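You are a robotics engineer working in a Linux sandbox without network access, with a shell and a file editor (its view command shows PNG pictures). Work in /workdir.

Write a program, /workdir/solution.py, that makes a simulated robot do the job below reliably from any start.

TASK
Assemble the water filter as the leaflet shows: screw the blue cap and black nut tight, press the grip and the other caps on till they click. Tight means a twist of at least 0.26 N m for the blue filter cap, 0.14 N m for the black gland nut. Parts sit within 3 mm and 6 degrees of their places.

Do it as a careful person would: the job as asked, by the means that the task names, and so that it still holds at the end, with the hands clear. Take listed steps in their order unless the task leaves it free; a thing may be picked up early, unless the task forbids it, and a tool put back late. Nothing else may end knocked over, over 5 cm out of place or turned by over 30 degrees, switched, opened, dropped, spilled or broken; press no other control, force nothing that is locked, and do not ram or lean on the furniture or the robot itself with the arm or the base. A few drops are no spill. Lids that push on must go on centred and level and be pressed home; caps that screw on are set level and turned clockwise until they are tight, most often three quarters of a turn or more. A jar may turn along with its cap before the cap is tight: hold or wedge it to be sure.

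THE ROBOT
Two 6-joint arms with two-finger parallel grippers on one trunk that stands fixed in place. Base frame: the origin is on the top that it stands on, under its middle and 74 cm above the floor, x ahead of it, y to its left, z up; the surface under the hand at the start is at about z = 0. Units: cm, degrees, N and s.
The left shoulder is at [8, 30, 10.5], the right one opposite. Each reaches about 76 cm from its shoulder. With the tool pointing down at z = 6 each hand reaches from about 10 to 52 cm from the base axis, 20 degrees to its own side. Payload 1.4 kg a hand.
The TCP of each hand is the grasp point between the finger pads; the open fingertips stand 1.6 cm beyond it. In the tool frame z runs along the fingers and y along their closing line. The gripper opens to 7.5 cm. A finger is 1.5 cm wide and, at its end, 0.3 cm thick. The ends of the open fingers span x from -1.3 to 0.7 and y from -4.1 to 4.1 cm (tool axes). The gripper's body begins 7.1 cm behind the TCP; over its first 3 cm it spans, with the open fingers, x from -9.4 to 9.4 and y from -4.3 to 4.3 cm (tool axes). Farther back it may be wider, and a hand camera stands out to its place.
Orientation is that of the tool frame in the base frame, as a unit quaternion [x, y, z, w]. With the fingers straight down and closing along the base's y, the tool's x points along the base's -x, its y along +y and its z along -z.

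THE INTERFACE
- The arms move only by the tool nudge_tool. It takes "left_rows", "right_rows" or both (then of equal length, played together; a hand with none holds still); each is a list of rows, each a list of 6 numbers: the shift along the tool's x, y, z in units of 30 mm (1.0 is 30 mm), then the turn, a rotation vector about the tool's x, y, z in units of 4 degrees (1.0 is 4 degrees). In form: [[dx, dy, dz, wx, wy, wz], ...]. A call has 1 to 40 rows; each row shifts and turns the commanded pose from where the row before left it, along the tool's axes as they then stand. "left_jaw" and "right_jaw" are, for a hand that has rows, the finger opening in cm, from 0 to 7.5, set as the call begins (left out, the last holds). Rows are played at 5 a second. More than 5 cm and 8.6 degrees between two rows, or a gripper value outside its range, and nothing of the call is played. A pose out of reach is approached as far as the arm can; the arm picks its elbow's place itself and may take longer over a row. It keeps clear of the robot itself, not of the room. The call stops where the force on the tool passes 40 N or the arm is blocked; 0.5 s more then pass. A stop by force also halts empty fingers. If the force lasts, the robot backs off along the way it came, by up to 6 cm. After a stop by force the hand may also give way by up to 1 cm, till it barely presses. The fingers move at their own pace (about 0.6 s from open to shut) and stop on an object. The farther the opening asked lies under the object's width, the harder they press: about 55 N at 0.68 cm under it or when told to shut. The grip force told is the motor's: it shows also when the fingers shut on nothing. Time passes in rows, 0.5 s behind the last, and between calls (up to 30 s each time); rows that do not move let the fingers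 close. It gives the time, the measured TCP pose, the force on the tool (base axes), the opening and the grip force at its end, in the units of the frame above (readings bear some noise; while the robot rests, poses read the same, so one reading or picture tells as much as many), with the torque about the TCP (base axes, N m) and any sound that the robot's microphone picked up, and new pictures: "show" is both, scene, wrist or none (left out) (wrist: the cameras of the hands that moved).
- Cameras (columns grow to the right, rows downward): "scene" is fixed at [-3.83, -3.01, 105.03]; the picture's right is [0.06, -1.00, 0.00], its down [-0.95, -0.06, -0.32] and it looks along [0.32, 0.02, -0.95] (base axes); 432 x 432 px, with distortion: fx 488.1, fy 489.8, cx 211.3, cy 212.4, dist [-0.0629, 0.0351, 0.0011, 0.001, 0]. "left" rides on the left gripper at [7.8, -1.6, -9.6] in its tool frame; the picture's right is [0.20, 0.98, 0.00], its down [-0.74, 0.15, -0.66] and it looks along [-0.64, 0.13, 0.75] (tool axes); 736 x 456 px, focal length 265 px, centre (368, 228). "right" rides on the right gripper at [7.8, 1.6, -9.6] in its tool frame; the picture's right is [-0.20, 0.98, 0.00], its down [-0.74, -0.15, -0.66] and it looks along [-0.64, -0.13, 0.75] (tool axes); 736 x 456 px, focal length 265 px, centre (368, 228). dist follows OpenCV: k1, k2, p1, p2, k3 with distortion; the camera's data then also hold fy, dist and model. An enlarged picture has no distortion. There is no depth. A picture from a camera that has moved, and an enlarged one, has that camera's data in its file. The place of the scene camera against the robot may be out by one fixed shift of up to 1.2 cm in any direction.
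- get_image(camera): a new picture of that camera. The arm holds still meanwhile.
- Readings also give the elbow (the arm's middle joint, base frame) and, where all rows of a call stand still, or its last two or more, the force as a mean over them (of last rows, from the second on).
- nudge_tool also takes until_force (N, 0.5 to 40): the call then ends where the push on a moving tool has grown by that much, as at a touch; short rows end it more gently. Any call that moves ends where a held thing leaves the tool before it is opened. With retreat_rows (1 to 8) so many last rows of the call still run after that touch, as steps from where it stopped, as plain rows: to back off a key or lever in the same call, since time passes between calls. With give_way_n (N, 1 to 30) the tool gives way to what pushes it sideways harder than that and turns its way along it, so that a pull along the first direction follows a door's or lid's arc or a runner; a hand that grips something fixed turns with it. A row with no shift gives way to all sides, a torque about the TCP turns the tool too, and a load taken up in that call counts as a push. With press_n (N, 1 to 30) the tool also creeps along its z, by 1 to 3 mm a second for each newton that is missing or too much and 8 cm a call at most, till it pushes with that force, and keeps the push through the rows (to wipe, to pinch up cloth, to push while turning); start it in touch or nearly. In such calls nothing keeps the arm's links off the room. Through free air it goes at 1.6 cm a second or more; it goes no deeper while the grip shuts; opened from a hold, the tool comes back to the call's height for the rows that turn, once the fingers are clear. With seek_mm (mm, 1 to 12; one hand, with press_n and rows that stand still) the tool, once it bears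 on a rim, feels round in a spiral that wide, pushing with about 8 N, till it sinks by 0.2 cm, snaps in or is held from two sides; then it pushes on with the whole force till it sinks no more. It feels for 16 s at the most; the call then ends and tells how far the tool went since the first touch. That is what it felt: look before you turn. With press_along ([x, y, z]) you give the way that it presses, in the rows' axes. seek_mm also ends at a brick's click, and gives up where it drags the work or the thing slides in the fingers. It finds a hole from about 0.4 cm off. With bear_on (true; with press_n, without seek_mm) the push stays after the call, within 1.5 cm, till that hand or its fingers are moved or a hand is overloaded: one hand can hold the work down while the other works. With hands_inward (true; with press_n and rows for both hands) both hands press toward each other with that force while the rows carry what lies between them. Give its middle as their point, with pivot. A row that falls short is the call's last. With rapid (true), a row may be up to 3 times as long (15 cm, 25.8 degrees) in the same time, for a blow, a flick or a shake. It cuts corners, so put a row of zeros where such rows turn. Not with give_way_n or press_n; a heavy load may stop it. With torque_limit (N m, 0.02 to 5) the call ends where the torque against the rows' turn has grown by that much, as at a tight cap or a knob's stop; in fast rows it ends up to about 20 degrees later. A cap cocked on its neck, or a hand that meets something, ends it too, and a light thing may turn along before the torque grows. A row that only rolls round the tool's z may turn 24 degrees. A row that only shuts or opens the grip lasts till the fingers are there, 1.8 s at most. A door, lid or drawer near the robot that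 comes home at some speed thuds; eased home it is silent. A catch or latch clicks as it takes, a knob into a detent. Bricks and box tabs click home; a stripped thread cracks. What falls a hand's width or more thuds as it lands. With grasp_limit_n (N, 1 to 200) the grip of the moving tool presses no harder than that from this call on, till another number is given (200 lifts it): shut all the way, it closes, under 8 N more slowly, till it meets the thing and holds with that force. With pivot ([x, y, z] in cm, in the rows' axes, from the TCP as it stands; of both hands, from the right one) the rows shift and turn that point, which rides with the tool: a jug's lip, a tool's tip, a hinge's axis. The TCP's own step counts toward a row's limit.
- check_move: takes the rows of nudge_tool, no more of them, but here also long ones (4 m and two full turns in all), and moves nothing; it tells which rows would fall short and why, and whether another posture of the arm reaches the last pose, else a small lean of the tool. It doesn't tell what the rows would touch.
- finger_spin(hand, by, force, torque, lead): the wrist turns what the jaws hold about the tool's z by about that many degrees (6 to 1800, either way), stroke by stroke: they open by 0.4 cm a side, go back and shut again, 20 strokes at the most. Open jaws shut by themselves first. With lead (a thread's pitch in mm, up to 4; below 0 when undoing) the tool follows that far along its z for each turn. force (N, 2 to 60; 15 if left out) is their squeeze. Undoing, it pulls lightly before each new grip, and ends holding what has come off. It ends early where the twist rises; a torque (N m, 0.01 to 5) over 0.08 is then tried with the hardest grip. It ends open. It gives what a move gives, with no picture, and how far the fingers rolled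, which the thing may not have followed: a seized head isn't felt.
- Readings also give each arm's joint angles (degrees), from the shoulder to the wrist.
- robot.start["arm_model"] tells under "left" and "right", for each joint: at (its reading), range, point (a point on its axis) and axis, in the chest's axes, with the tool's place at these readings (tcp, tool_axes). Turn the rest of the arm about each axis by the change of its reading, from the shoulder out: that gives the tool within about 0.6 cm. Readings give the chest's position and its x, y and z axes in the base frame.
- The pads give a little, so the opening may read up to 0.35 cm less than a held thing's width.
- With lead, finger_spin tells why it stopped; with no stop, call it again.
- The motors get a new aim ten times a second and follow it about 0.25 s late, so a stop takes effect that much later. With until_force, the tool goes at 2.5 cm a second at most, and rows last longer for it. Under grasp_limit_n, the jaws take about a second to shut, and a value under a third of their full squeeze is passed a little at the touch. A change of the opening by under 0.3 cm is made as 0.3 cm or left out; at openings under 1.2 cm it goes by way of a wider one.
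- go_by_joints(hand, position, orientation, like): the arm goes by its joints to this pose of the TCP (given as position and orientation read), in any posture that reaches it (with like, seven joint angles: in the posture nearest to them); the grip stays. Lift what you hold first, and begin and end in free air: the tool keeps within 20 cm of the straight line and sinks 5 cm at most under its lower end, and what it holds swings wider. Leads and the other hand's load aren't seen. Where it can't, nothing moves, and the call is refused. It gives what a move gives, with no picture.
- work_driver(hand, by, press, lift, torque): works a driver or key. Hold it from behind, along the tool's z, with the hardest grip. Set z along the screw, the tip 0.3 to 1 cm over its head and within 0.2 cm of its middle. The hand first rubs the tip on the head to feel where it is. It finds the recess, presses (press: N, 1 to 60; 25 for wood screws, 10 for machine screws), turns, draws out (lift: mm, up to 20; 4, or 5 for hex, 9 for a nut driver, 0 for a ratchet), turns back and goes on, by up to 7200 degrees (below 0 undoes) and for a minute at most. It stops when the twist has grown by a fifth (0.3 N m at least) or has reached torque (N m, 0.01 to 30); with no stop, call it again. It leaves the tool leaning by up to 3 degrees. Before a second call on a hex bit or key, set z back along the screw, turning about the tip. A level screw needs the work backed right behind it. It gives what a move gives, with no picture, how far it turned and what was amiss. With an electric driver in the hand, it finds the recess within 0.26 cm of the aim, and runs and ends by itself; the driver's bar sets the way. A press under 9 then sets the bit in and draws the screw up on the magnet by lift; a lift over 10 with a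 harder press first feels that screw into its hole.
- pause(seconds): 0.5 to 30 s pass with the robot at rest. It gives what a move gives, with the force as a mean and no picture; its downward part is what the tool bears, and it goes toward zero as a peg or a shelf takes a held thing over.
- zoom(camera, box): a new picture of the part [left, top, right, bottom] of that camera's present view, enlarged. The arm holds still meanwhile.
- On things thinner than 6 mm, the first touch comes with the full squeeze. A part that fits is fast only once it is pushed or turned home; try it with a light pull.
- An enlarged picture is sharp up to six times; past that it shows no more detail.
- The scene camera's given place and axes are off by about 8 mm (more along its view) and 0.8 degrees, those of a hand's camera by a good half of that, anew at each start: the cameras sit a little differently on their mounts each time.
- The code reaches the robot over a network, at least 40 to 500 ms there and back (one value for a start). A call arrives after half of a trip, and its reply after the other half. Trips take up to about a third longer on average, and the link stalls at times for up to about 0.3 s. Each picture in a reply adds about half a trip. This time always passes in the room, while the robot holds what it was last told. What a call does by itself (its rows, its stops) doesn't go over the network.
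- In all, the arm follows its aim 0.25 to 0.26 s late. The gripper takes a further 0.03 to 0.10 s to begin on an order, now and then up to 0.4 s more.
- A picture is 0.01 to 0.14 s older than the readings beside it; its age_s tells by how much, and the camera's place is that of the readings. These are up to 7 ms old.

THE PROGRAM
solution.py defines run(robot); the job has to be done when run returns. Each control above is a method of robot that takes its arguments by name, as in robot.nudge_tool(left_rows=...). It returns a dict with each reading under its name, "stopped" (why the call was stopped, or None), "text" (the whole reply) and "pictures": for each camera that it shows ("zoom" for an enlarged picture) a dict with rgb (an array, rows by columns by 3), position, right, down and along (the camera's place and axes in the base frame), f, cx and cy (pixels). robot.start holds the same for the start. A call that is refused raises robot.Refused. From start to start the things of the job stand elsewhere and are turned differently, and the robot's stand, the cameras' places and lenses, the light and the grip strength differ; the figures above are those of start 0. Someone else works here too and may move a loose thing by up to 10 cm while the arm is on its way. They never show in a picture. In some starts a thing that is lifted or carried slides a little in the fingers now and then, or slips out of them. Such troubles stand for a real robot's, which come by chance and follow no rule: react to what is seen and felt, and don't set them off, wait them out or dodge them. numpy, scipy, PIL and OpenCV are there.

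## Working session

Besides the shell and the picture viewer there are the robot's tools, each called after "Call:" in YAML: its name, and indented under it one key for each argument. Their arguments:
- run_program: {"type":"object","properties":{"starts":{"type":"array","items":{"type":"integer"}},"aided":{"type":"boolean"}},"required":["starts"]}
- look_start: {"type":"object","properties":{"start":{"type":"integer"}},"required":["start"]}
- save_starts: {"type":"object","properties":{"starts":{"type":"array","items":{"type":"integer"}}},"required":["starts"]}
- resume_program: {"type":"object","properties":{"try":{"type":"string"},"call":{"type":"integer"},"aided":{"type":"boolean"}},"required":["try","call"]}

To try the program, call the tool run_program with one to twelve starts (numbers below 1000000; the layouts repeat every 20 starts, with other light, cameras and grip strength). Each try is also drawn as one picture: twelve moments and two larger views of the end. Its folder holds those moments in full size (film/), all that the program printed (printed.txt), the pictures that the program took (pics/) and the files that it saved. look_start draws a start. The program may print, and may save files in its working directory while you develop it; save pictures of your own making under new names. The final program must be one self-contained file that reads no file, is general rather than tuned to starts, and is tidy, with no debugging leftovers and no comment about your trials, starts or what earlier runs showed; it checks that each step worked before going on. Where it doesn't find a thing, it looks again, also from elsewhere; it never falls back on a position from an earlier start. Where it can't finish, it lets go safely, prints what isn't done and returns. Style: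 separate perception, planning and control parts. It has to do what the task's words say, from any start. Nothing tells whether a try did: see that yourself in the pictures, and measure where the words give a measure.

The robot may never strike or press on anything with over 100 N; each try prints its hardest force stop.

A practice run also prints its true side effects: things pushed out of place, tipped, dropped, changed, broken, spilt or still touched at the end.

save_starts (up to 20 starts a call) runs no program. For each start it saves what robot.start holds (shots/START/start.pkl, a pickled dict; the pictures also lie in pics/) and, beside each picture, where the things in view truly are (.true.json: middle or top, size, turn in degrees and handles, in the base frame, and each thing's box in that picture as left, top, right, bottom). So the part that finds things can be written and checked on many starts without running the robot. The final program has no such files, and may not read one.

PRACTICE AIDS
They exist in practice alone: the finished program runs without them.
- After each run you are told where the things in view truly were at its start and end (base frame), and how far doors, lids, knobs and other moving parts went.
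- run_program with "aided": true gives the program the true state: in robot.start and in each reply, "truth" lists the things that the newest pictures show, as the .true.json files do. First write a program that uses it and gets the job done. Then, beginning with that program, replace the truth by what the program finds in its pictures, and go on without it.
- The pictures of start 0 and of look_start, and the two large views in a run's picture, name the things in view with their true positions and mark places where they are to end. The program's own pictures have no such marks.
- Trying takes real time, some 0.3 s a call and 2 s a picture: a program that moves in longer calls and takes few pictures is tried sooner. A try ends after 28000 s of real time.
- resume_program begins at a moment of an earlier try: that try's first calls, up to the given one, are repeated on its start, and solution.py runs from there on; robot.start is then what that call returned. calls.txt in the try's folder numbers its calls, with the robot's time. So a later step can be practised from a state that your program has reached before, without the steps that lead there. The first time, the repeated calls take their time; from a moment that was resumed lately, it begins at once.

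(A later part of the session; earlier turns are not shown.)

```bash
cd /workdir && cat src/c_vision.py src/d_arm.py
```

```text
from src.a_geom import *  # DEV
# =====================================================================================================================
# PERCEPTION: pictures, and fitting shapes to their edges
# =====================================================================================================================

TURNS = 8


def colour_labels(rgb, gains):
    """Names the colour of each pixel, after the camera's cast is taken out."""
    smooth = cv2.GaussianBlur(rgb.astype(np.float32), (0, 0), 0.8) * np.float32(gains) / 255
    hue, sat, val = cv2.split(cv2.cvtColor(smooth, cv2.COLOR_RGB2HSV))
    hue = np.where(hue > 300, hue - 360, hue)
    labels = np.full(hue.shape, GREY, np.uint8)
    lit = val > 0.07
    for colour, low, high, least in ((GREEN, 85, 190, 0.09), (WOOD, 20, 65, 0.2), (BLUE, 200, 245, 0.42),
                                     (RED, -20, 12, 0.4), (ORANGE, 12, 32, 0.68), (YELLOW, 42, 66, 0.58)):
        labels[lit & (hue >= low) & (hue < high) & (sat > least)] = colour
    return labels


class View:
    """A picture with the pose T of its camera (x to the right, y down, z ahead)."""

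    def __init__(self, picture, T, gains=(1, 1, 1)):
        self.rgb = np.asarray(picture["rgb"])
        self.f, self.centre = picture["f"], np.array([picture["cx"], picture["cy"]]) - 0.5
        self.size = np.array(self.rgb.shape[1::-1])
        self.T, self.gains = T, gains
        self.labels = colour_labels(self.rgb, gains)
        self.tone = cv2.GaussianBlur(np.sqrt(self.rgb.astype(np.float32) + 12), (0, 0), 0.8)
        self._edge_distance = None

    @property
    def eye(self):
        return self.T[:3, 3]

    def without_grain(self, grain, point):
        """The view made so coarse that a pattern of this pitch (cm) near the point no longer shows."""
        shrink = 2.0 * norm(point - self.eye) / max(grain * self.f, 1e-9)
        if shrink >= 1:
            return self
        rgb = cv2.resize(cv2.GaussianBlur(self.rgb, (0, 0), 0.45 / shrink), None, fx=shrink, fy=shrink,
                         interpolation=cv2.INTER_AREA)
        cx, cy = (self.centre + 0.5) * shrink
        return View({"rgb": rgb, "f": self.f * shrink, "cx": cx, "cy": cy}, self.T, self.gains)

    def project(self, points):
        q = apply(inv(self.T), points)
        return q[..., :2] / np.maximum(q[..., 2:], 1e-3) * self.f + self.centre

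    def rays(self, pixels):
        q = (np.asarray(pixels, float) - self.centre) / self.f
        return unit(np.concatenate([q, np.ones_like(q[..., :1])], -1)) @ self.T[:3, :3].T

    def on_level(self, pixels, z):
        rays = self.rays(pixels)
        return self.eye + rays * ((z - self.eye[2]) / np.minimum(rays[..., 2:], -1e-3))

    def inside(self, pixels, margin=3):
        return np.all((pixels >= margin) & (pixels <= self.size - 1 - margin), axis=-1)

    def flow(self, points):
        """How each point's pixel moves with the point (n x 2 x 3)."""
        q = apply(inv(self.T), points)
        J = np.zeros((len(q), 2, 3))
        J[:, 0, 0] = J[:, 1, 1] = 1
        J[:, :, 2] = -q[:, :2] / q[:, 2:]
        return J @ self.T[:3, :3].T * (self.f / q[:, 2])[:, None, None]

    def lookup(self, image, pixels, layer=None):
        u = np.clip((pixels[..., 0] + 0.5).astype(int), 0, self.size[0] - 1)
        v = np.clip((pixels[..., 1] + 0.5).astype(int), 0, self.size[1] - 1)
        return image[v, u] if layer is None else image[layer, v, u]

    def edge_distance(self):
        """For each of TURNS directions, the distance of each pixel from an edge that faces that way."""
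        if self._edge_distance is None:
            tone = cv2.GaussianBlur(self.tone, (0, 0), 0.7)
            gx, gy = cv2.Sobel(tone, cv2.CV_32F, 1, 0) / 8, cv2.Sobel(tone, cv2.CV_32F, 0, 1) / 8
            edges = cv2.Canny((gx * 1000).astype(np.int16), (gy * 1000).astype(np.int16), 70, 140, L2gradient=True) > 0
            facing = np.arctan2(2 * (gx * gy).sum(2), (gx * gx - gy * gy).sum(2)) * TURNS / (2 * math.pi)
            self._edge_distance = np.stack([
                np.minimum(cv2.distanceTransform(
                    np.uint8(~(edges & (np.abs((facing - k + TURNS / 2) % TURNS - TURNS / 2) < 0.95))), cv2.DIST_L2, 3),
                    60) * 4 for k in range(TURNS)]).astype(np.uint8)
        return self._edge_distance


def alike(seen, meant):
    """Whether a pixel's label is what a surface of the colour `meant` shows."""
    return (seen == meant) | ((meant == DARK) & (seen == GREY)) | ((meant == CREAM) & ((seen == WOOD) | (seen == GREY)))


class Outline:
    """The edges of some things that a view should show, where the other things don't hide them."""

    def __init__(self, view, things, others, about, spacing=5.0):
        points, tangents, smooth = [], [], []
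        for thing in things:
            eye = apply(inv(thing.T), view.eye)
            for solid in thing.solids:
                p, t, s = solid.edges(eye, spacing * max(norm(solid.centre - eye), 8) / view.f)
                points.append(apply(thing.T, p)), tangents.append(t @ thing.T[:3, :3].T), smooth.append(s)
        points, tangents, smooth = (np.concatenate(c) for c in (points, tangents, smooth))
        keep = view.inside(view.project(points)) & ((points - view.eye) @ view.T[:3, 2] > 2)
        points, tangents, smooth = points[keep], tangents[keep], smooth[keep]
        pixels, flow = view.project(points), view.flow(points)
        normals = unit(np.einsum("nij,nj->ni", flow, tangents))[:, ::-1] * (1, -1)
        depth = np.linalg.norm(points - view.eye, axis=1)
        beside = np.array([-3.0, -0.5, 0.5, 3.0])[:, None, None] * normals + pixels
        far, colour, which = (a.reshape(4, -1) for a in cast(things + others, view.eye, view.rays(beside.reshape(-1, 2))))
        slack = 0.08 + 2 * depth / view.f
        nearest, farthest = far[1:3].min(0), far[1:3].max(0)
        keep = (farthest > depth - slack) & ~((which >= len(things)) & (far < depth - 0.5)).any(0)
        keep &= (nearest < depth + 3 * slack) & (~smooth | (farthest > depth + 0.5))
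        self.points, self.pixels, self.normals = points[keep], pixels[keep], normals[keep]
        self.colours = colour[1:3, keep]
        self.border = (farthest > depth + 0.3)[keep] | (self.colours[0] != self.colours[1])
        arms = self.points - about
        self.flow = np.concatenate([flow[keep], np.cross(arms[:, None], flow[keep])], axis=2)
        self.view = view

    def __len__(self):
        return len(self.points)

    def colour_step(self, pixels, normals, colours, reach):
        """+1 where the colours on both sides of an edge are as meant, -1 where they are swapped."""
        before, after = (self.view.lookup(self.view.labels, pixels + s * reach * normals) for s in (-1, 1))
        return (alike(before, colours[0]) * 1.0 - alike(after, colours[0]) + alike(after, colours[1])
                - alike(before, colours[1])) / np.maximum((colours > OTHER).sum(0), 1)

    def score(self, twists, width, most=260):
        """How well the picture bears out the outline, for each of many twists."""
        pick = np.linspace(0, len(self) - 1, min(most, len(self))).astype(int)
        normals = self.normals[pick]
        pixels = self.pixels[pick] + (twists @ self.flow[pick].reshape(-1, 6).T).reshape(len(twists), -1, 2)
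        layer = np.round(np.arctan2(normals[:, 1], normals[:, 0]) * TURNS / math.pi).astype(int) % TURNS
        near = np.exp(-0.5 * (np.arange(256) / 4 / width) ** 2)[self.view.lookup(self.view.edge_distance(), pixels, layer)]
        step = self.colour_step(pixels, normals, self.colours[:, pick], 1 + 1.5 * width)
        return ((near * np.where(self.border[pick], 1, 0.6) + step) * self.view.inside(pixels, 0)).sum(1) * len(self) / len(pick)

    def measure(self, width):
        """For each point: how far along its normal the picture's edge lies, and how clear that edge is."""
        reach = math.ceil(2.5 * width + 1.5)
        offsets = np.arange(-reach, reach + 0.1, 0.5)
        lines = self.pixels[:, None] + offsets[:, None] * self.normals[:, None]
        across = self.normals[:, None, ::-1] * (1, -1)
        tone = sum(cv2.remap(self.view.tone, (lines + s * across).astype(np.float32), None, cv2.INTER_LINEAR,
                             borderMode=cv2.BORDER_REPLICATE) for s in (-1.2, 0, 1.2)) / 3
        slope = np.linalg.norm(tone[:, 2:] - tone[:, :-2], axis=2)
        left, mid, right = slope[:, :-2], slope[:, 1:-1], slope[:, 2:]
        places = offsets[2:-2] + 0.25 * (right - left) / np.maximum(2 * mid - left - right, 1e-6)
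        clear = np.where((mid > left) & (mid >= right), np.clip((mid - 0.08) / (mid + 0.35), 0, 1), 0)
        step = self.colour_step(lines[:, 2:-2], self.normals[:, None], self.colours[:, :, None], 2.0)
        clear = clear * (1 + 0.7 * step)
        best = np.argmax(clear * np.exp(-0.5 * (offsets[2:-2] / (1.3 * width)) ** 2), axis=1)
        rows = np.arange(len(self))
        clear = clear[rows, best]
        return np.where(clear > 0, places[rows, best], 0), clear


class Fit:
    """Moves things, all as one, till their edges lie on those of one or more views."""

    def __init__(self, things, scenes, about, prior):
        self.things, self.scenes = things, scenes
        self.about, self.prior = np.asarray(about, float), prior
        self.size_doubt = 0.012 if len(things) == 1 else 0.001
        self.twist = np.zeros(6)
        self.cov = prior
        self.support, self.count, self.score = 0.0, 0, -math.inf

    @property
    def motion(self):
        return twisted(np.eye(4), self.twist, self.about)

    @property
    def T(self):
        return self.motion @ self.things[0].T

    @property
    def merit(self):
        """The score, less a little for straying from the first guess."""
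        return self.score - 0.006 * self.twist @ np.linalg.solve(self.prior, self.twist)

    def outlines(self, spacing=5.0):
        moved = [thing.at(self.motion @ thing.T) for thing in self.things]
        found = (Outline(view, moved, others, self.about + self.twist[:3], spacing) for view, others in self.scenes)
        return [outline for outline in found if len(outline)]

    def advance(self, step):
        self.twist = np.r_[self.twist[:3] + step[:3], rotvec(rot(step[3:]) @ rot(self.twist[3:]))]

    def search(self, seed=0, samples=700):
        """Looks for the best match anywhere within the prior, from coarse to fine."""
        rng = np.random.default_rng(seed)
        cov, stiffness = self.prior * 1.3, np.linalg.inv(self.prior)
        for _ in range(7):
            outlines = self.outlines(7.0)
            if not outlines:
                break
            flow = np.concatenate([np.einsum("ni,nij->nj", o.normals, o.flow) for o in outlines])
            width = max(1.2, 0.4 * math.sqrt(np.median(np.einsum("ni,ij,nj->n", flow, cov, flow))))
            steps = rng.standard_normal((samples, 6)) @ np.linalg.cholesky(cov + 1e-12 * np.eye(6)).T
            steps[0] = 0
            total = steps + self.twist
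            scores = sum(o.score(steps, width) for o in outlines) / len(flow)
            order = np.argsort(0.006 * np.einsum("ni,ij,nj->n", total, stiffness, total) - scores)
            elite = steps[order[:samples // 25]]
            middle = np.average(elite, axis=0, weights=1 / np.arange(1, len(elite) + 1))
            cov = 0.15 * cov + (elite - middle).T @ (elite - middle) / len(elite)
            self.advance(middle)
            if width <= 1.2:
                break
        return self

    def refine(self, widths=(2.5, 1.8, 1.2, 1.0)):
        """Pulls the outline onto the nearest edges. A size that is slightly off isn't taken for a change of distance."""
        stiffness = np.linalg.inv(block_diag(self.prior, self.size_doubt ** 2))
        for width in widths:
            outlines = self.outlines()
            if not outlines:
                self.support, self.count = 0.0, 0
                break
            J = np.concatenate([np.einsum("ni,nij->nj", o.normals, o.flow) for o in outlines])
            points = np.concatenate([o.points for o in outlines])
            J = np.c_[J, (J[:, :3] * (points - points.mean(0))).sum(1)]
            miss, clear = (np.concatenate(c) for c in zip(*(o.measure(width) for o in outlines)))
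            step = np.zeros(7)
            for scale in (1.0, 0.7, 0.5, 0.5):
                weight = clear / (1 + ((miss - J @ step) / (scale * width + 0.2)) ** 2) ** 2 / max(1.0, len(J) / 60)
                H = J.T @ (J * weight[:, None]) * 4 + stiffness
                step = np.linalg.solve(H, J.T @ (weight * miss) * 4 - stiffness[:, :6] @ self.twist)
            self.advance(step[:6])
            border = np.concatenate([o.border for o in outlines])
            held = (np.abs(miss - J @ step) < 1.2) & (clear > 0.15)
            self.cov, self.count = np.linalg.inv(H)[:6, :6], int(held.sum())
            self.support = float(np.average(held, weights=np.where(border, 1, 0.4)))
            self.score = sum(o.score(step[None, :6], 1.2)[0] for o in outlines) / len(J)
        return self
from src.c_vision import *  # DEV
from src.b_shapes import *  # DEV
# =====================================================================================================================
# KINEMATICS, and what the pictures teach about the arm's errors
# =====================================================================================================================

JOINTS = [0, 1, 3, 4, 5, 6]


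def read_pose(reply, side):
    return pose(reply[side + "_position"], Rotation.from_quat(reply[side + "_orientation"]).as_matrix())


def camera_pose(picture):
    axes = np.c_[picture["right"], picture["down"], picture["along"]]
    return pose(picture["position"], Rotation.from_matrix(axes).as_matrix())


class Chain:
    """The arm as its motors read it, in the base frame. Every method takes many postures at once."""

    def __init__(self, start, side):
        model = start["arm_model"][side]
        chest = pose(start["chest position"], np.array(start["chest axes"]).T)
        self.home, self.limits = (np.radians(np.array(model[key])[JOINTS]) for key in ("at", "range"))
        self.points = apply(chest, np.array(model["point"])[JOINTS])
        self.axes = unit(np.array(model["axis"])[JOINTS] @ chest[:3, :3].T)
        self.tool = chest @ pose(model["tcp"], Rotation.from_matrix(np.array(model["tool_axes"]).T).as_matrix())
        self.cross = np.cross(np.eye(3), self.axes[:, None])
        (self.straight_tool,), (axes,), (points,) = self.forward(np.zeros((1, 6)))
        self.straight_points, self.wrist_sign = [*points[:4], np.r_[points[5, 0], points[4, 1:]]], np.sign(axes[4, 0])

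    def forward(self, q):
        """The tool's pose, and each joint's axis and a point on it."""
        R, p = np.tile(np.eye(3), (len(q), 1, 1)), np.zeros((len(q), 3))
        axes, points = np.empty((2, len(q), 6, 3))
        for k, K in enumerate(self.cross):
            axes[:, k], points[:, k] = R @ self.axes[k], R @ self.points[k] + p
            turn = (q[:, k] - self.home[k])[:, None, None]
            R = R @ (np.eye(3) + np.sin(turn) * K + (1 - np.cos(turn)) * K @ K)
            p = points[:, k] - R @ self.points[k]
        T = np.tile(np.eye(4), (len(q), 1, 1))
        T[:, :3, :3], T[:, :3, 3] = R, p
        return T @ self.tool, axes, points

    def solve(self, goals):
        """The postures that reach the goals, joint limits aside, and how far the elbow is from its dead points."""
        motion = goals @ inv(self.straight_tool)
        base, shoulder, elbow, hinge, wrist = self.straight_points
        place = motion[:, :3, :3] @ wrist + motion[:, :3, 3] - base
        yaw, sign = np.arctan2(place[:, 1], place[:, 0]), self.wrist_sign
        R = Rotation.from_rotvec(-yaw[:, None] * UP).as_matrix() @ motion[:, :3, :3]
        pitch, bend = np.arctan2(sign * R[:, 0, 1], sign * R[:, 2, 1]), np.arccos(np.clip(R[:, 1, 1], -1, 1))
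        roll = np.arctan2(sign * R[:, 1, 0], -sign * R[:, 1, 2])
        upper, fore, last, rise = (complex(v[2], v[0]) for v in (elbow - shoulder, hinge - elbow, wrist - hinge, shoulder - base))
        span = place[:, 2] + 1j * np.hypot(place[:, 0], place[:, 1]) - rise - last * np.exp(1j * pitch)
        cosine = (np.abs(span) ** 2 - abs(upper) ** 2 - abs(fore) ** 2) / (2 * abs(upper * fore))
        fold = np.arccos(np.clip(cosine, -1, 1)) - np.angle(fore / upper)
        lift = np.angle(span / (upper + fore * np.exp(1j * fold)))
        q = np.c_[yaw * np.sign(self.axes[0, 2]), lift, fold, pitch - lift - fold, bend, roll]
        T, axes, points = self.forward(q)
        turn = np.cross(T[:, :3, :3], goals[:, :3, :3], axis=1).sum(2) / 2
        J = np.concatenate([np.cross(axes, T[:, None, :3, 3] - points), 25 * axes], axis=2)
        miss = np.c_[goals[:, :3, 3] - T[:, :3, 3], 25 * turn]
        q += np.linalg.solve(J @ J.swapaxes(1, 2) + 0.5 * np.eye(6), J @ miss[..., None])[..., 0]
        return (q + math.pi) % (2 * math.pi) - math.pi, (np.arccos(np.minimum(np.abs(cosine), 1)) - 12 * DEG) / 3

    def leeway(self, q):
        return np.minimum(q - self.limits[:, 0], self.limits[:, 1] - q).min(-1)


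class Arm:
    """One arm: its readings, and a Kalman filter over the errors between them and the hand's true pose.

    The errors are joint offsets, sag of four joints under the arm's weight, a twist of the base, a fixed twist of the
    tool, and a twist of the tool that holds only near the present posture."""

    OFFSET, SAG, BASE, TOOL, LOCAL = slice(0, 6), slice(6, 10), slice(10, 16), slice(16, 22), slice(22, 28)
    LOCAL_SPREAD = np.r_[[0.09] * 3, [0.2 * DEG] * 3]

    def __init__(self, start, side):
        self.side, self.chain = side, Chain(start, side)
        self.work = np.eye(4)
        self.errors = np.zeros(28)
        self.errors[self.SAG] = np.array([0.06, 0.12, 0.22, 0.35]) * DEG
        self.errors[14] = -0.8 * DEG
        self.doubt = np.diag(np.r_[np.array([0.8, 0.7, 1.0, 1.8, 2.0, 3.6, 0.04, 0.06, 0.08, 0.25]) * DEG, [0.7] * 3,
                                   [0.5 * DEG] * 3, [0.25] * 3, [0.4 * DEG] * 3, self.LOCAL_SPREAD] ** 2)
        self.told_mount = inv(read_pose(start, side)) @ camera_pose(start["pictures"][side])
        self.mount_count = 1
        self.mount = self.told_mount
        self.gains = np.ones(3)
        self.held, self.located = None, False
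        self.q = self.chain.home
        self.read(start)
        self.aim = self.reading

    def read(self, reply):
        self.gap, self.force = reply[self.side + "_finger_gap"], np.array(reply[self.side + "_force"])
        self.grip, self.torque = reply[self.side + "_finger_force"], np.array(reply[self.side + "_torque"])
        self.note(read_pose(reply, self.side))
        if self.side in reply["pictures"]:
            self.mount_count += 1
            seen = inv(self.reading) @ camera_pose(reply["pictures"][self.side])
            step = twist_between(self.told_mount, seen) / self.mount_count
            self.told_mount = twisted(self.told_mount, step, self.told_mount[:3, 3])

    def note(self, reading):
        q = self.chain.solve(reading[None])[0][0]
        keep = np.ones(28)
        keep[self.LOCAL] = math.exp(-norm((q - self.q) * [1, 1, 1, 1, 0.7, 0.5]) / 0.9 - 0.01)
        self.errors *= keep
        self.doubt *= np.outer(keep, keep)
        self.doubt[self.LOCAL, self.LOCAL] += np.diag((1 - keep[self.LOCAL] ** 2) * self.LOCAL_SPREAD ** 2)
        self.reading, self.q = reading, q
        self.T = self.true_poses(q[None])[0]

    def bend(self, q, errors):
        T, axes, points = self.chain.forward(q)
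        masses = np.stack([(points[:, 1] + points[:, 2]) / 2, (points[:, 2] + points[:, 3]) / 2,
                           0.4 * T[:, :3, 3] + 0.6 * points[:, 4]], axis=1)
        weights = np.array([[1.2, 1, 1.2], [0, 1, 1.2], [0, 0, 1.2], [0, 0, 1.2]]) * 0.098
        torque = np.einsum("njmi,nji,jm->nj", np.cross(UP, masses[:, None] - points[:, 1:5, None]), axes[:, 1:5], weights)
        return errors[self.OFFSET] + np.pad(torque * errors[self.SAG], ((0, 0), (1, 1)))

    def ends(self, errors):
        return (self.work @ twisted(np.eye(4), errors[self.BASE], self.chain.points[0]),
                twisted(np.eye(4), errors[self.TOOL] + errors[self.LOCAL], np.zeros(3)))

    def true_poses(self, q, errors=None):
        errors = self.errors if errors is None else errors
        base, tool = self.ends(errors)
        return base @ self.chain.forward(q + self.bend(q, errors))[0] @ tool

    def postures(self, goals):
        """The readings at which the hand truly has these poses, and how far each is from a joint limit."""
        base, tool = self.ends(self.errors)
        bent, reach = self.chain.solve(inv(base) @ np.asarray(goals) @ inv(tool))
        q = bent - self.bend(bent - self.errors[self.OFFSET], self.errors)
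        return q, np.minimum(reach, self.chain.leeway(q))

    def set_work(self, base, shift, turn):
        """Takes a new guess of the base's pose in the work frame, and how far (cm, degrees) it may be off."""
        self.work = base
        self.doubt[self.BASE, self.BASE] += spread((shift, shift, 0), (0, 0, turn))
        self.note(self.reading)

    def sensitivity(self):
        return np.array([twist_between(self.T, self.true_poses(self.q[None], self.errors + 1e-4 * e)[0]) * 1e4
                         for e in np.eye(28)]).T

    def pose_doubt(self):
        H = self.sensitivity()
        return H @ self.doubt @ H.T

    def learn(self, seen, prior, posterior):
        """Takes in a pose of the hand that was fitted to a picture, starting from the present pose with that prior."""
        information = np.linalg.inv(posterior) - np.linalg.inv(prior) + 1e-6 * np.eye(6)
        noise = np.linalg.inv(information) + spread(0.02, 0.05)
        pull = np.linalg.solve(information, np.linalg.solve(prior, twist_between(self.T, seen)))
        before = self.errors.copy()
        for _ in range(3):
            H = self.sensitivity()
            gain = self.doubt @ H.T @ np.linalg.inv(H @ self.doubt @ H.T + noise)
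            self.errors = before + gain @ (twist_between(self.T, seen) + pull + H @ (self.errors - before))
            self.T = self.true_poses(self.q[None])[0]
        self.doubt = self.doubt - gain @ H @ self.doubt
        self.doubt = (self.doubt + self.doubt.T) / 2

    def holds(self, part):
        """Whether the fingers' opening fits the part."""
        return max(part.width - 0.6, 0.17) < self.gap < part.width + 0.35

    def carried(self):
        return self.T @ self.held.in_hand

    def twist_on(self, centre):
        """The torque (N m) with which something resists a clockwise turn about an upright axis."""
        return float((self.torque + np.cross(self.T[:3, 3] - centre, self.force) / 100)[2])

    def hand(self):
        return Thing(hand_solids(self.gap) + [PALM], self.T)

    def balls(self, q, gap=None, load=True):
        """Balls (n x m x 4) that cover the forearm, the hand and what it holds, at each of n postures."""
        local = hand_balls(self.side, self.gap if gap is None else gap)
        if load and self.held is not None:
            local = np.vstack([local, self.held.balls_in_hand()])
        base, tool = self.ends(self.errors)
        T, _, points = self.chain.forward(q + self.bend(q, self.errors))
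        T, points = base @ T @ tool, apply(base, points)
        hand = np.einsum("nij,mj->nmi", T[:, :3, :3], local[:, :3]) + T[:, None, :3, 3]
        links = [points[:, a] + s * (points[:, a + 1] - points[:, a]) for a in (1, 2) for s in (0, 0.2, 0.4, 0.6, 0.8)]
        centres = np.concatenate([np.stack(links + [points[:, 3], points[:, 4]], axis=1), hand], axis=1)
        radii = np.r_[[4.5] * 12, local[:, 3]]
        return np.concatenate([centres, np.broadcast_to(radii[:, None], (len(q), len(radii), 1))], axis=2)
```

```bash
cd /workdir && cat src/e_motion.py src/f_look.py src/g_grasp.py
```

```text
from src.d_arm import *  # DEV
# =====================================================================================================================
# PLANNING: free paths
# =====================================================================================================================

LIMIT_MARGIN = 1.5 * DEG
UPPER_ARM, FINGERS_FROM = 5, 28


class Trouble(Exception):
    """A step did not work."""


def clearance(balls, things, other=None):
    """The least gap between each row of balls and the things, or the balls of the other arm."""
    moving = balls[:, UPPER_ARM:]
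    least = np.full(len(balls), 9.0)
    for thing in things:
        local = apply(inv(thing.T), moving[..., :3])
        for solid in thing.solids:
            near = np.linalg.norm(local - solid.centre, axis=-1) - moving[..., 3] < solid.bound + 4
            if near.any():
                np.minimum.at(least, np.nonzero(near)[0], solid.gap(local[near]) - moving[..., 3][near])
    own = balls[:, 16:, None], balls[:, None, :UPPER_ARM]
    pairs = [own] if other is None else [own, (balls[:, :, None], other[None, None])]
    for a, b in pairs:
        least = np.minimum(least, (np.linalg.norm(a[..., :3] - b[..., :3], axis=-1) - a[..., 3] - b[..., 3]).min((1, 2)))
    return least


def between(a, b, step=3 * DEG):
    return np.linspace(a, b, max(2, math.ceil(np.abs((b - a) * [1, 1, 1, 0.7, 0.7, 0.5]).max() / step) + 1))


def line(A, B, step=0.5, turn=2 * DEG):
    """Poses on the straight way from A to B, without A."""
    twist = twist_between(A, B)
    n = max(1, math.ceil(max(norm(twist[:3]) / step, norm(twist[3:]) / turn)))
    return np.array([twisted(A, twist * (k + 1) / n, A[:3, 3]) for k in range(n)])


def arc(T, centre, turn, rise=0.0):
    """Poses that swing T about an upright axis, without T."""
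    shares = np.linspace(0, 1, int(abs(turn) / (3 * DEG)) + 2)[1:]
    return np.array([twisted(T, np.r_[UP * rise, UP * turn] * share, centre) for share in shares])


def find_path(arm, goal, things, other, margin=1.5):
    """Postures from the present one to the goal that keep clear of everything, or None."""
    def room(q):
        return clearance(arm.balls(q), things, other)

    ends = np.array([arm.q, goal])
    tight = np.minimum(room(ends) - 0.15, margin)

    def free(a, b):
        q = between(a, b)
        need = np.minimum(margin, (tight + 2.5 * np.abs(q[:, None] - ends).max(2)).min(1))
        return bool(np.all(room(q) >= need))

    if free(*ends):
        return between(*ends)
    rng = np.random.default_rng(0)
    raised = np.array([shifted(T, UP * h) @ pose(R=rot(-Y * p * DEG)) for T in arm.true_poses(ends)
                       for h in (2, 4, 7, 11, 16) for p in (0, 12, 25, 40)])
    q, leeway = arm.postures(raised)
    mixed = ends[0] + rng.random((260, 1)) * (ends[1] - ends[0]) + rng.normal(size=(260, 6)) * rng.uniform(0.1, 0.7, (260, 1))
    vias = np.vstack([q[leeway > LIMIT_MARGIN], mixed[arm.chain.leeway(mixed) > LIMIT_MARGIN]])
    vias = vias[room(vias) > margin]
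    nodes = np.vstack([ends, vias])
    cost = np.linalg.norm((nodes[:, None] - nodes) * [1, 1, 1, 0.8, 0.8, 0.6], axis=2) + 0.15
    checked = set()
    for _ in range(400):
        total, before = dijkstra(cost, indices=0, return_predecessors=True)
        if total[1] > 1e5:
            break
        route = [1]
        while route[-1]:
            route.append(before[route[-1]])
        legs = list(zip(route[:0:-1], route[-2::-1]))
        for leg in legs:
            if leg not in checked and not free(nodes[leg[0]], nodes[leg[1]]):
                cost[leg] = cost[leg[::-1]] = 1e6
                break
            checked.add(leg)
        else:
            return np.vstack([between(nodes[a], nodes[b])[k > 0:] for k, (a, b) in enumerate(legs)])
    return None


# =====================================================================================================================
# CONTROL: the robot's calls
# =====================================================================================================================

def rows_along(start, poses, step, turn):
    """Rows of nudge_tool that lead through the poses, no longer than step (cm) and turn (degrees)."""
    poses = [start, *poses]
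    moves = np.array([twist_between(A, B) for A, B in zip(poses, poses[1:])])
    effort = np.maximum(np.linalg.norm(moves[:, :3], axis=1) / step, np.linalg.norm(moves[:, 3:], axis=1) / (turn * DEG))
    marks = np.r_[0, np.cumsum(effort + 1e-9)]
    pace = np.ones(math.ceil(marks[-1]) + (marks[-1] > 2))
    pace[[0, -1]] = 0.5
    rows, now = [], start
    for mark in np.cumsum(pace) / pace.sum() * marks[-1]:
        k = min(np.searchsorted(marks, mark, side="right"), len(moves)) - 1
        T = twisted(poses[k], moves[k] * (mark - marks[k]) / (marks[k + 1] - marks[k]), poses[k][:3, 3])
        local = inv(now) @ T
        rows.append([*map(float, local[:3, 3] / 3), *map(float, rotvec(local[:3, :3]) / (4 * DEG))])
        now = T
    return rows


STILL = [0.0] * 6


class Rig:
    """Sends the robot's calls and keeps both arms' readings up to date."""

    def __init__(self, robot):
        self.robot = robot
        self.arms = {side: Arm(robot.start, side) for side in ("left", "right")}
        self.reply = robot.start
        self.sounds = []

    def other(self, arm):
        return self.arms["left" if arm.side == "right" else "right"]

    def call(self, name, **arguments):
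        try:
            self.reply = getattr(self.robot, name)(**arguments)
        except self.robot.Refused as refusal:
            raise Trouble(f"the robot refused {name}: {refusal}") from refusal
        if self.reply.get("heard"):
            self.sounds.append(str(self.reply["heard"]))
        if "left_position" in self.reply:
            for arm in self.arms.values():
                arm.read(self.reply)
        return self.reply

    def play(self, arm, rows, jaw=None, **options):
        """Plays rows with one hand. Returns why the call was stopped, or None."""
        if jaw is not None:
            options[arm.side + "_jaw"] = float(np.clip(jaw, 0, 7.5))
        for k in range(0, len(rows), 40):
            stopped = self.call("nudge_tool", **{arm.side + "_rows": rows[k:k + 40]}, **options)["stopped"]
            if stopped:
                return stopped
        return None

    def follow(self, arm, postures, step=4.2, turn=7.6, bearing=False, **options):
        """Plays a path. A hand that is bearing on something goes on from its last aim, not from where it is."""
        poses = arm.chain.forward(postures)[0]
        stopped = self.play(arm, rows_along(arm.aim if bearing else arm.reading, poses, step, turn), **options)
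        arm.aim = arm.reading if stopped else poses[-1]
        return stopped

    def through(self, arm, poses, step=2.0, turn=5.0, **options):
        """Moves the hand through true poses."""
        q, leeway = arm.postures(poses)
        if leeway.min() < min(-1.0 * DEG, arm.postures(arm.T[None])[1][0] - 0.5 * DEG):
            raise Trouble(f"the {arm.side} hand can't reach along its way")
        return self.follow(arm, q, step, turn, **options)

    def straight(self, arm, goal, step=2.0, turn=5.0, **options):
        return self.through(arm, line(arm.T, goal, 1.0, 4 * DEG), step, turn, **options)

    def jaw(self, arm, opening, **options):
        self.play(arm, [STILL] * 3, opening, **options)

    def picture(self, arm, box=None):
        """A view of the hand's camera, whole or enlarged."""
        if box is None:
            picture = self.call("get_image", camera=arm.side)["pictures"][arm.side]
        else:
            picture = self.call("zoom", camera=arm.side, box=[int(round(b)) for b in box])["pictures"]["zoom"]
        arm.note(camera_pose(picture) @ inv(arm.told_mount))
        return View(picture, arm.T @ arm.mount, arm.gains)
from src.e_motion import *  # DEV
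# =====================================================================================================================
# PLANNING: places to look from
# =====================================================================================================================

FOCAL, PICTURE = 265.0, np.array([736, 456])


def viewpoints(arm, target, distance, elevation, count=1200, seed=0, pixels=((250, 90), (490, 170))):
    """Reachable postures from which the hand's camera has the target in the free part of its picture."""
    rng = np.random.default_rng(seed)
    bearing, rise = rng.uniform(0, 2 * math.pi, count), rng.uniform(*elevation, count) * DEG
    back = np.c_[np.cos(bearing) * np.cos(rise), np.sin(bearing) * np.cos(rise), np.sin(rise)]
    sight = unit(np.c_[(rng.uniform(*pixels, (count, 2)) - PICTURE / 2) / FOCAL, np.ones(count)])
    aim = Rotation.from_rotvec(unit(np.cross(sight, -back)) * np.arccos(np.clip(-(sight * back).sum(1), -1, 1))[:, None])
    cameras = np.tile(np.eye(4), (count, 1, 1))
    cameras[:, :3, :3] = (Rotation.from_rotvec(back * rng.uniform(0, 2 * math.pi, (count, 1))) * aim).as_matrix()
    cameras[:, :3, 3] = target + back * rng.uniform(*distance, (count, 1))
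    q, leeway = arm.postures(cameras @ inv(arm.mount))
    return q[leeway > 3 * DEG], cameras[leeway > 3 * DEG]


def zoom_box(arm, points, pad=1.0, most=5.5):
    """The box of the arm's picture that holds these points with a margin (cm), or None if that is most of it."""
    q = apply(inv(arm.T @ arm.mount), points)
    q[:, 2] = np.maximum(q[:, 2], 2)
    pixels, margin = q[:, :2] / q[:, 2:] * FOCAL + PICTURE / 2, pad * FOCAL / q[:, 2:]
    low, high = np.clip((pixels - margin).min(0), 0, PICTURE), np.clip((pixels + margin).max(0), 0, PICTURE)
    share = max(((high - low) / PICTURE).max(), 1 / most)
    if share > 0.85:
        return None
    corner = np.clip((low + high - share * PICTURE) / 2, 0, (1 - share) * PICTURE)
    return [*corner, *(corner + share * PICTURE)]
from src.f_look import *  # DEV
# =====================================================================================================================
# PLANNING: grasps
# =====================================================================================================================

PAD = np.array([0, 0, 1.3])
SPINS = np.array([pose(R=rot(UP * a * DEG)) for a in range(0, 360, 10)])
HOVER, STANDOFF, JAW_ROOM, RELEASE_ROOM = 0.7, 4.0, 2.4, 1.0


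def grasp(part, lean, height=None):
    """The part's pose in the tool frame, with the fingers leaning from its axis by so many degrees."""
    R = rot(Y * (math.pi + lean * DEG))
    return pose(PAD - R[:, 2] * (part.grip_at if height is None else height), R)


def grasps(part):
    """Ways to hold a part, each with a cost. A ring is held by its wall, with its hole to either side."""
    if part.wall:
        return [(shifted(grasp(part, lean, 0.5 + abs(lean) / 110), Y * side * (part.radius - part.wall / 2)), abs(lean) / 12)
                for lean in range(-10, 26, 5) for side in (1, -1)]
    best = 5 if part.mirror else 17
    return [(grasp(part, lean), abs(lean - best) / 20) for lean in range(-10, 66, 5)]


def between_pads(part, in_hand, meant):
    """The part's pose in the tool frame once the closing fingers have centred it."""
    axis, held = unit(in_hand[:3, 2] * (1, 0, 1)), apply(in_hand, UP * part.grip_at)
    return aligned(in_hand, (held[0], meant[1, 3], held[2]) - axis * part.grip_at, axis)


def backed_off(T, by):
    """Hand poses drawn back, half along the fingers and half upward."""
    T = np.array(T)
    T[..., :3, 3] += by * unit(UP - T[..., :3, 2])
    return T


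def raised(T, by):
    T = np.array(T)
    T[..., 2, 3] += by
    return T


def comfort(arm, ways, gap, things, least=0.12):
    """Rates ways (n x k poses of the hand) by joint leeway and free room; -inf where one isn't passable."""
    score, n = np.full(len(ways), -np.inf), np.arange(len(ways))
    q, leeway = arm.postures(ways[:, 0])
    room = np.full(len(ways), 9.0)
    for k in range(ways.shape[1]):
        if k:
            q, more = arm.postures(ways[n, k])
            leeway = np.minimum(leeway, more)
        n, q, leeway, room = (a[leeway > 2 * LIMIT_MARGIN] for a in (n, q, leeway, room))
        if not len(n):
            return score
        balls = arm.balls(q, gap, load=False)
        room = np.minimum(room, np.minimum(clearance(balls, things), clearance(balls[:, :FINGERS_FROM], things) - 0.5))
    score[n] = np.where(room > least, np.minimum(leeway / DEG, 15) / 10 + 1.5 * np.minimum(room, 1), -np.inf)
    return score


def release_height(part, in_hand):
    """How low the part's foot can go before the fingertips come down on what takes it."""
    if part.rest:
        return part.seat
    tips = apply(inv(in_hand), [(0.62, 0, 1.6), (-0.55, 0, 1.6)])[:, 2].min()
    return max(part.seat, part.entry + 0.2 - tips)


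def fitting_scores(arm, part, in_hand, things):
    """Rates each spin of the part about its axis for putting it in its place."""
    low = release_height(part, in_hand)
    levels = [low, (low + part.over) / 2, max(part.over, low) + HOVER + 0.8]
    ways = np.stack([pose((*part.site, z)) @ SPINS @ inv(in_hand) for z in levels], axis=1)
    ways = np.concatenate([ways, backed_off(ways[:, :1], 3.0)], axis=1)
    return comfort(arm, ways, part.width + RELEASE_ROOM, things, 0.05)


def picking_scores(arm, part, T, in_hand, things):
    """Rates each spin about the part's axis for taking it up from the pose T."""
    hands = T @ SPINS @ inv(in_hand)
    ways = np.stack([hands, backed_off(hands, 1.5), backed_off(hands, STANDOFF), raised(hands, 3.0)], axis=1)
    return comfort(arm, ways, min(part.width + JAW_ROOM, 7.5), things), hands


class Plan:
    def __init__(self, score, arm, in_hand, hand, rest=None):
        self.score, self.arm, self.in_hand, self.hand, self.rest = score, arm, in_hand, hand, rest


def direct_plan(arms, part, things):
    """The best grasp with which one hand can both take the part and put it in its place, or None."""
    plans = []
    for arm in arms:
        for in_hand, cost in grasps(part):
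            picks, hands = picking_scores(arm, part, part.T, in_hand, things)
            if picks.max() > -np.inf:
                score = picks.max() + fitting_scores(arm, part, in_hand, things).max() - cost
                plans.append(Plan(score, arm, in_hand, hands[picks.argmax()]))
    return max((plan for plan in plans if plan.score > -np.inf), key=lambda plan: plan.score, default=None)


def stroke_plan(arms, part, things):
    """The grasp with which a hand can turn a cap the farthest clockwise in one stroke, and how far that is."""
    best, reach = Plan(-np.inf, None, None, None), 0
    for arm in arms:
        for lean in range(0, 36, 5):
            in_hand = grasp(part, lean)
            hands = pose((*part.site, part.rest)) @ SPINS @ inv(in_hand)
            ways = np.stack([hands, raised(hands, part.seat - part.rest), backed_off(hands, 2.5)], axis=1)
            free = comfort(arm, ways, part.width + RELEASE_ROOM, things, 0.1) > -np.inf
            for k in np.flatnonzero(free):
                steps = min(int(np.argmin(np.r_[np.roll(free, -k - 1)[::-1], False])) - 1, 19)
                score = steps - abs(lean - 10) / 6
                if score > best.score and steps > 2:
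                    best, reach = Plan(score, arm, in_hand, hands[k]), steps * 10 * DEG
    return best, reach
```

```bash
cd /workdir && cat src/h_eyes.py src/i_moves.py src/k_find.py
```

```text
from src.g_grasp import *  # DEV
# =====================================================================================================================
# PERCEPTION: what is known of the bench, and measuring with the hands' cameras
# =====================================================================================================================

class Bench:
    """Where everything is believed to be, in the work frame."""

    def __init__(self):
        self.parts = leaflet_parts()
        self.base = np.eye(4)
        self.leaflet = None
        self.board_found = False
        self.unknown_height = 13.0

    @property
    def furniture(self):
        return [TABLE.at(self.base), POST.at(self.base)] + ([] if self.leaflet is None else [LEAFLET.at(self.leaflet)])

    def landmarks(self, without=None):
        return [BOARD, BODY] + [part.thing() for part in self.parts if part.placed and not part.wobbles and part is not without]

    def loose(self, without=None):
        return [part.thing() for part in self.parts
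                if part.T is not None and (part.wobbles or not part.placed) and part is not without]

    def things(self, without=None):
        return self.furniture + (self.landmarks(without) + self.loose(without) if self.board_found else [])

    def obstacles(self, without=None):
        """The things, and the room that things not yet found may take up."""
        unknown = [BACK_OF_TABLE.at(self.base)] if self.leaflet is None else []
        if self.unknown_height:
            unknown.append(Thing([box(OTHER, (12, 80), (-90, 70), (0, self.unknown_height))], self.base))
        return self.things(without) + unknown

    def mouth(self, part):
        """The middle of the opening, or of the pin's end, that takes the part."""
        if part.onto is None:
            return np.r_[part.site, part.entry]
        return apply(part.onto.T, UP * part.onto.height)


def best_fit(things, scenes, about, prior, tries=2, enough=0.75):
    """The best of a fit from the given pose and of searches round it."""
    fits = [Fit(things, scenes, about, prior).refine()]
    for seed in range(tries):
        fits.append(Fit(things, scenes, about, prior).search(seed).refine())
        if fits[-1].support > enough:
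            break
    return max(fits, key=lambda fit: fit.merit)


def part_fit(part, T, scenes, about, prior, tries=3):
    scenes = [(view.without_grain(part.grain, about), others) for view, others in scenes]
    return best_fit([part.thing(T)], scenes, about, prior, tries)


def part_spread(T, shift, lean):
    """The covariance of a round part's pose: its spin about its own axis is no unknown."""
    cov = spread(shift, (lean, lean, 0.01))
    cov[3:, 3:] = T[:3, :3] @ cov[3:, 3:] @ T[:3, :3].T
    return cov


class Eyes:
    def __init__(self, rig, bench):
        self.rig, self.bench = rig, bench

    def hands(self, without=None):
        arms = self.rig.arms.values()
        return [arm.hand() for arm in arms] + [arm.held.thing(arm.carried()) for arm in arms if arm.held not in (None, without)]

    def others(self, part):
        return self.bench.things(part) + self.hands(part)

    def find_mount(self, arm):
        """Measures where the camera sits, from the look of its own fingers."""
        fingers = Thing(hand_solids(arm.gap))
        tips = apply(arm.T, [(0, s * (arm.gap / 2 + 1), z) for s in (1, -1) for z in (2.5, -3)])
        views = [self.rig.picture(arm), self.rig.picture(arm, zoom_box(arm, tips, 0.6))]
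        for view in views:
            view.T = arm.told_mount
        scenes = [(view, [Thing([PALM])]) for view in views]
        fit = best_fit([fingers], scenes[:1], np.zeros(3), spread(0.6, 0.5), 5, 1.0)
        fit.scenes = scenes
        fit.refine((4, 3, 2, 1.5, 1.2))
        arm.mount = inv(fit.motion) @ arm.told_mount
        DBG("mount", arm.side, fit)  # DBG
        return fit.support > 0.45

    def board_fit(self, arm, view, tries):
        prior = arm.pose_doubt() * 1.5 + spread(0.05, 0.1)
        scene = (view, self.bench.furniture + self.bench.loose() + self.hands())
        return best_fit(self.bench.landmarks(), [scene], arm.T[:3, 3], prior, tries, 0.7)

    def locate(self, arm, tries=3):
        """Takes a whole picture, and learns from the board in it where the hand truly is."""
        view = self.rig.picture(arm)
        fit = self.board_fit(arm, view, tries)
        DBG("locate", arm.side, fit)  # DBG
        arm.located = fit.support > 0.5 and fit.count > 50
        if arm.located:
            arm.learn(inv(fit.motion) @ arm.T, fit.prior, fit.cov)
            view.T = arm.T @ arm.mount
        return view

    def close_up(self, arm, points, pad=0.8):
        return self.rig.picture(arm, zoom_box(arm, points, pad))

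    def refit(self, arm, part):
        """Measures a part that should be about where it was. Returns whether it is there."""
        view = self.close_up(arm, apply(part.T, part.corners), 1.3)
        level = tilt(part.T) < 3 * DEG
        prior = part_spread(part.T, (0.4, 0.4, 0.1 if level else 0.3), 0.7 if level else 3)
        fit = part_fit(part, part.T, [(view, self.others(part))], part.middle(), prior)
        DBG("refit", part.name, fit)  # DBG
        part.T = fit.T if fit.support > 0.5 else None
        return part.T is not None

    def in_hand(self, arm, slack):
        """Measures anew how the held part sits in the fingers."""
        part = arm.held
        view = self.close_up(arm, apply(arm.carried(), part.corners))
        turn = frame_change(arm.T[:3, :3])
        prior = turn @ spread((0.25, 0.08, 0.25), (1, 4, 1)) @ turn.T * slack ** 2
        fit = part_fit(part, arm.carried(), [(view, self.others(part))], apply(arm.T, PAD), prior)
        DBG("inhand", part.name, fit)  # DBG
        if fit.support > 0.45:
            part.in_hand = inv(arm.T) @ fit.T
        return fit.support > 0.45

    def at_work(self, arms, part, T):
        """Close views of a part at the pose T and of what takes it, each squared with the assembly's own edges."""
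        mouth, onto = self.bench.mouth(part), part.onto
        reach = 2.6 if part.site == BIG else 1.7
        rim = np.array([(*np.add(part.site, (x, y)), z) for x in (-reach, reach) for y in (-reach, reach)
                        for z in (mouth[2], min(mouth[2], RIM + 1.5 * (part.site == BIG)) - 2)])
        corners = apply(T, part.corners)
        points = np.vstack([rim, corners[corners[:, 2] > rim[:, 2].min()]])
        views = []
        for arm in arms:
            view = self.close_up(arm, points, 0.5)
            scene = (view, self.bench.furniture + self.bench.loose(part) + self.hands(part) + [part.thing(T)])
            fit = best_fit(self.bench.landmarks(part), [scene], mouth, spread(0.12, 0.25))
            DBG("square", arm.side, fit)  # DBG
            if fit.support > 0.35:
                view.T = inv(fit.motion) @ view.T
            views.append(view)
        if onto is not None and onto.wobbles and T[2, 3] > part.entry:
            others = self.bench.things(onto) + self.hands(part) + [part.thing(T)]
            fit = part_fit(onto, onto.T, [(view, others) for view in views], onto.T[:3, 3], part_spread(onto.T, 0.02, 3), 4)
            DBG("pin", onto.name, fit)  # DBG
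            if fit.support > 0.4:
                onto.T = fit.T
        return [(view, self.others(part)) for view in views]

    def compare(self, holder, watchers, slack=1.0):
        """Measures the held part against what takes it, from all these cameras. Returns its pose, or None."""
        part = holder.held
        scenes = self.at_work([holder] + watchers, part, holder.carried())
        T = holder.carried()
        fit = part_fit(part, T, scenes, apply(holder.T, PAD), part_spread(T, 0.2 * slack, 2 * slack))
        DBG("compare", part.name, fit)  # DBG
        if fit.support < 0.4:
            return None
        part.in_hand = inv(holder.T) @ fit.T
        return fit.T

    def inspect(self, arms, part, guess):
        """Measures a part that was put in its place and let go. Returns its pose, or None."""
        scenes = self.at_work(arms, part, guess)
        if part.wobbles:
            fit = part_fit(part, guess, scenes, guess[:3, 3], part_spread(guess, (0.04, 0.04, 0.7), 3), 5)
        else:
            fit = part_fit(part, guess, scenes, apply(guess, UP * part.height * 0.8), part_spread(guess, (0.15, 0.15, 0.5), 2), 4)
        DBG("inspect", part.name, fit)  # DBG
        return fit.T if fit.support > 0.4 else None
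from src.h_eyes import *  # DEV
# =====================================================================================================================
# CONTROL: getting about
# =====================================================================================================================

PARKED = np.radians([0, -15, 95, 65, 90, 0])


class Mover:
    def __init__(self, rig, bench, eyes):
        self.rig, self.bench, self.eyes = rig, bench, eyes

    def other_balls(self, arm):
        other = self.rig.other(arm)
        return other.balls(other.q[None])[0]

    def travel(self, arm, q, shoo=True):
        """Takes the arm to a posture round all that is in the way. Returns whether it found a way."""
        other = self.rig.other(arm)
        if shoo and clearance(arm.balls(q[None]), [], self.other_balls(arm))[0] < 4:
            self.park(other)
        path = find_path(arm, q, self.bench.obstacles(), self.other_balls(arm))
        if path is None:
            return shoo and self.park(other) and self.travel(arm, q, False)
        pace = (4.2, 7.6) if arm.held is None else (3.0, 6.0)
        stopped = self.rig.follow(arm, path, *pace)
        if stopped or np.abs(arm.q - q).max() > 5 * DEG:
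            raise Trouble(f"the {arm.side} arm was held up on its way: {stopped}")
        return True

    def go(self, arm, T):
        q, leeway = arm.postures(T[None])
        if leeway[0] < 0 or not self.travel(arm, q[0]):
            raise Trouble(f"the {arm.side} arm finds no way")

    def park(self, arm):
        return np.abs(arm.q - PARKED).max() < 3 * DEG or self.travel(arm, PARKED, False)

    def settle(self, arm, goal, point, tolerance=0.07, tries=3):
        """Moves straight to the goal, and takes up what friction leaves over at a point of the tool."""
        for _ in range(tries):
            self.rig.straight(arm, goal, 1.0, 3.0)
            miss = twist_between(arm.T, goal, apply(arm.T, point))
            LOG("settle", miss[:3], miss[3:] / DEG, arm.force)  # DBG
            if norm(miss[:3]) < tolerance and norm(miss[3:]) < 0.8 * DEG:
                break

    def look_at(self, arm, points, distance, elevation, screens, cost=None, keep_off=None):
        """Takes the arm to where its camera sees the points well past the screens. Returns whether there is such a place."""
        target = np.mean(points, axis=0)
        q, cameras = viewpoints(arm, target, distance, elevation, 5000, len(self.rig.reply["text"]))
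        camera = arm.T @ arm.mount
        seen = apply(inv(camera), target)
        if (distance[0] < seen[2] < distance[1] and norm(seen[:2] / seen[2] - (0, -0.35)) < 0.45
                and elevation[0] < 90 - angle(camera[:3, 3] - target, UP) / DEG < elevation[1]):
            q, cameras = np.vstack([q, arm.q]), np.vstack([cameras, camera[None]])
        eyes = cameras[:, :3, 3]
        costs = 0.25 * np.abs(q - arm.q).sum(1) - 0.5 * np.all(q == arm.q, axis=1) + (0 if cost is None else cost(eyes))
        rated = []
        for k in np.argsort(costs)[:400]:
            if len(rated) > 3 and costs[k] > min(rated)[0]:
                break
            if clearance(arm.balls(q[k][None]), self.bench.obstacles(), keep_off)[0] > 2.0:
                hidden = np.mean(cast(screens, eyes[k], unit(points - eyes[k]))[0] < np.linalg.norm(points - eyes[k], axis=1) - 0.3)
                if hidden < 0.8:
                    rated.append((costs[k] + 4 * hidden, k))
        for _, k in sorted(rated)[:5]:
            if np.all(q[k] == arm.q) or self.travel(arm, q[k], keep_off is None):
                return True
        return False
from src.j_skills import *  # DEV
# =====================================================================================================================
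# PERCEPTION: finding the board, the leaflet and the parts
# =====================================================================================================================

def grid(xs, ys, z):
    return np.stack([*np.meshgrid(xs, ys), np.full((len(ys), len(xs)), float(z))], axis=-1)


def shown(view, points, screens):
    """The pixels of points, and whether the view shows each past the screens."""
    pixels, far = view.project(points), np.linalg.norm(points - view.eye, axis=-1)
    seen = view.inside(pixels) & ((points - view.eye) @ view.T[:3, 2] > 3)
    seen[seen] = cast(screens, view.eye, unit(points[seen] - view.eye))[0] > far[seen] - 0.2
    return pixels, seen


def board_guess(scenes):
    """The pose of the work frame, but for half a turn, at which the board covers the green in these views."""
    xs, ys = np.arange(0, 75.0), np.arange(-85, 75.0)
    points = grid(xs, ys, BOARD_TOP)
    green = np.zeros(points.shape[:2], np.float32)
    for view, screens in scenes:
        pixels, seen = shown(view, points, screens)
        r, g, b = np.moveaxis(view.lookup(cv2.blur(view.rgb, (3, 3)), pixels) + 10.0, -1, 0)
        greenness = np.minimum(g - r, 2 * g - r - b + 0.5 * (g - r)) / (r + g + b)
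        green += seen * np.clip(greenness / 0.025, -1, 1) / (1 + (np.linalg.norm(points - view.eye, axis=-1) / 55) ** 4)
    best, offsets = (-np.inf, None), grid(np.arange(-52, 53.0), np.arange(-52, 53.0), 0)
    for yaw in np.arange(-90, 90, 2) * DEG:
        beyond = (np.abs(offsets @ rot(UP * yaw)) - (10.5, 44, 9)).max(-1)
        match = cv2.filter2D(green, -1, np.float32(np.where(beyond < 0, 1, -0.6 * (beyond < 6))), borderType=cv2.BORDER_CONSTANT)
        middle = points[np.unravel_index(match.argmax(), match.shape)] * (1, 1, 0)
        best = max(best, (match.max(), pose(middle, rot(UP * yaw))), key=lambda pair: pair[0])
    return best[1]


class Finder:
    SURVEY = ((24, 14), (46, 10), (46, 38), (26, 48))

    def __init__(self, rig, bench, eyes, mover):
        self.rig, self.bench, self.eyes, self.mover = rig, bench, eyes, mover
        self.arms = list(rig.arms.values())

    def overlook(self, arm, x, y, distance=(30, 40)):
        """Brings the camera over a place on the arm's own side of the table."""
        target = apply(self.bench.base, [(x, y if arm.side == "left" else -y, 0)])
        return self.mover.look_at(arm, target, distance, (58, 88), [])

    def find_board(self):
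        for x, y in ((34, 12), (30, 6), (38, 18)):
            for arm in self.arms:
                self.overlook(arm, x, y, (34, 44))
            views = [self.rig.picture(arm) for arm in self.arms]
            middle = board_guess([(view, self.eyes.hands()) for view in views])
            LOG("board", middle[:3, 3], rotvec(middle[:3, :3]) / DEG)  # DBG
            start, fits = self.bench.base, []
            guesses = [pose((3, 0, 0)) @ inv(middle @ pose(R=rot(UP * flip))) @ start for flip in (0, math.pi)]
            for base in guesses:
                self.set_base(base, 0 if fits else 1.5)
                for arm, view in zip(self.arms, views):
                    view.T = arm.T @ arm.mount
                fits.append(sum(self.eyes.board_fit(arm, view, 4).score for arm, view in zip(self.arms, views)))
            LOG("flips", fits)  # DBG
            self.set_base(guesses[np.argmax(fits)], 0)
            for arm in self.arms:
                self.eyes.locate(arm, 8)
            if all(arm.located for arm in self.arms):
                self.bench.board_found = True
                return
        raise Trouble("the board with the pump body can't be found")

    def set_base(self, base, doubt):
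        self.bench.base = base
        for arm in self.arms:
            arm.set_work(base, doubt, doubt)

    def survey(self, places):
        """Views of the table from above, with what stands in their way."""
        scenes = []
        for x, y in places:
            for arm in self.arms:
                if self.overlook(arm, x, y):
                    scenes.append((self.eyes.locate(arm), self.eyes.hands()))
        return scenes
```

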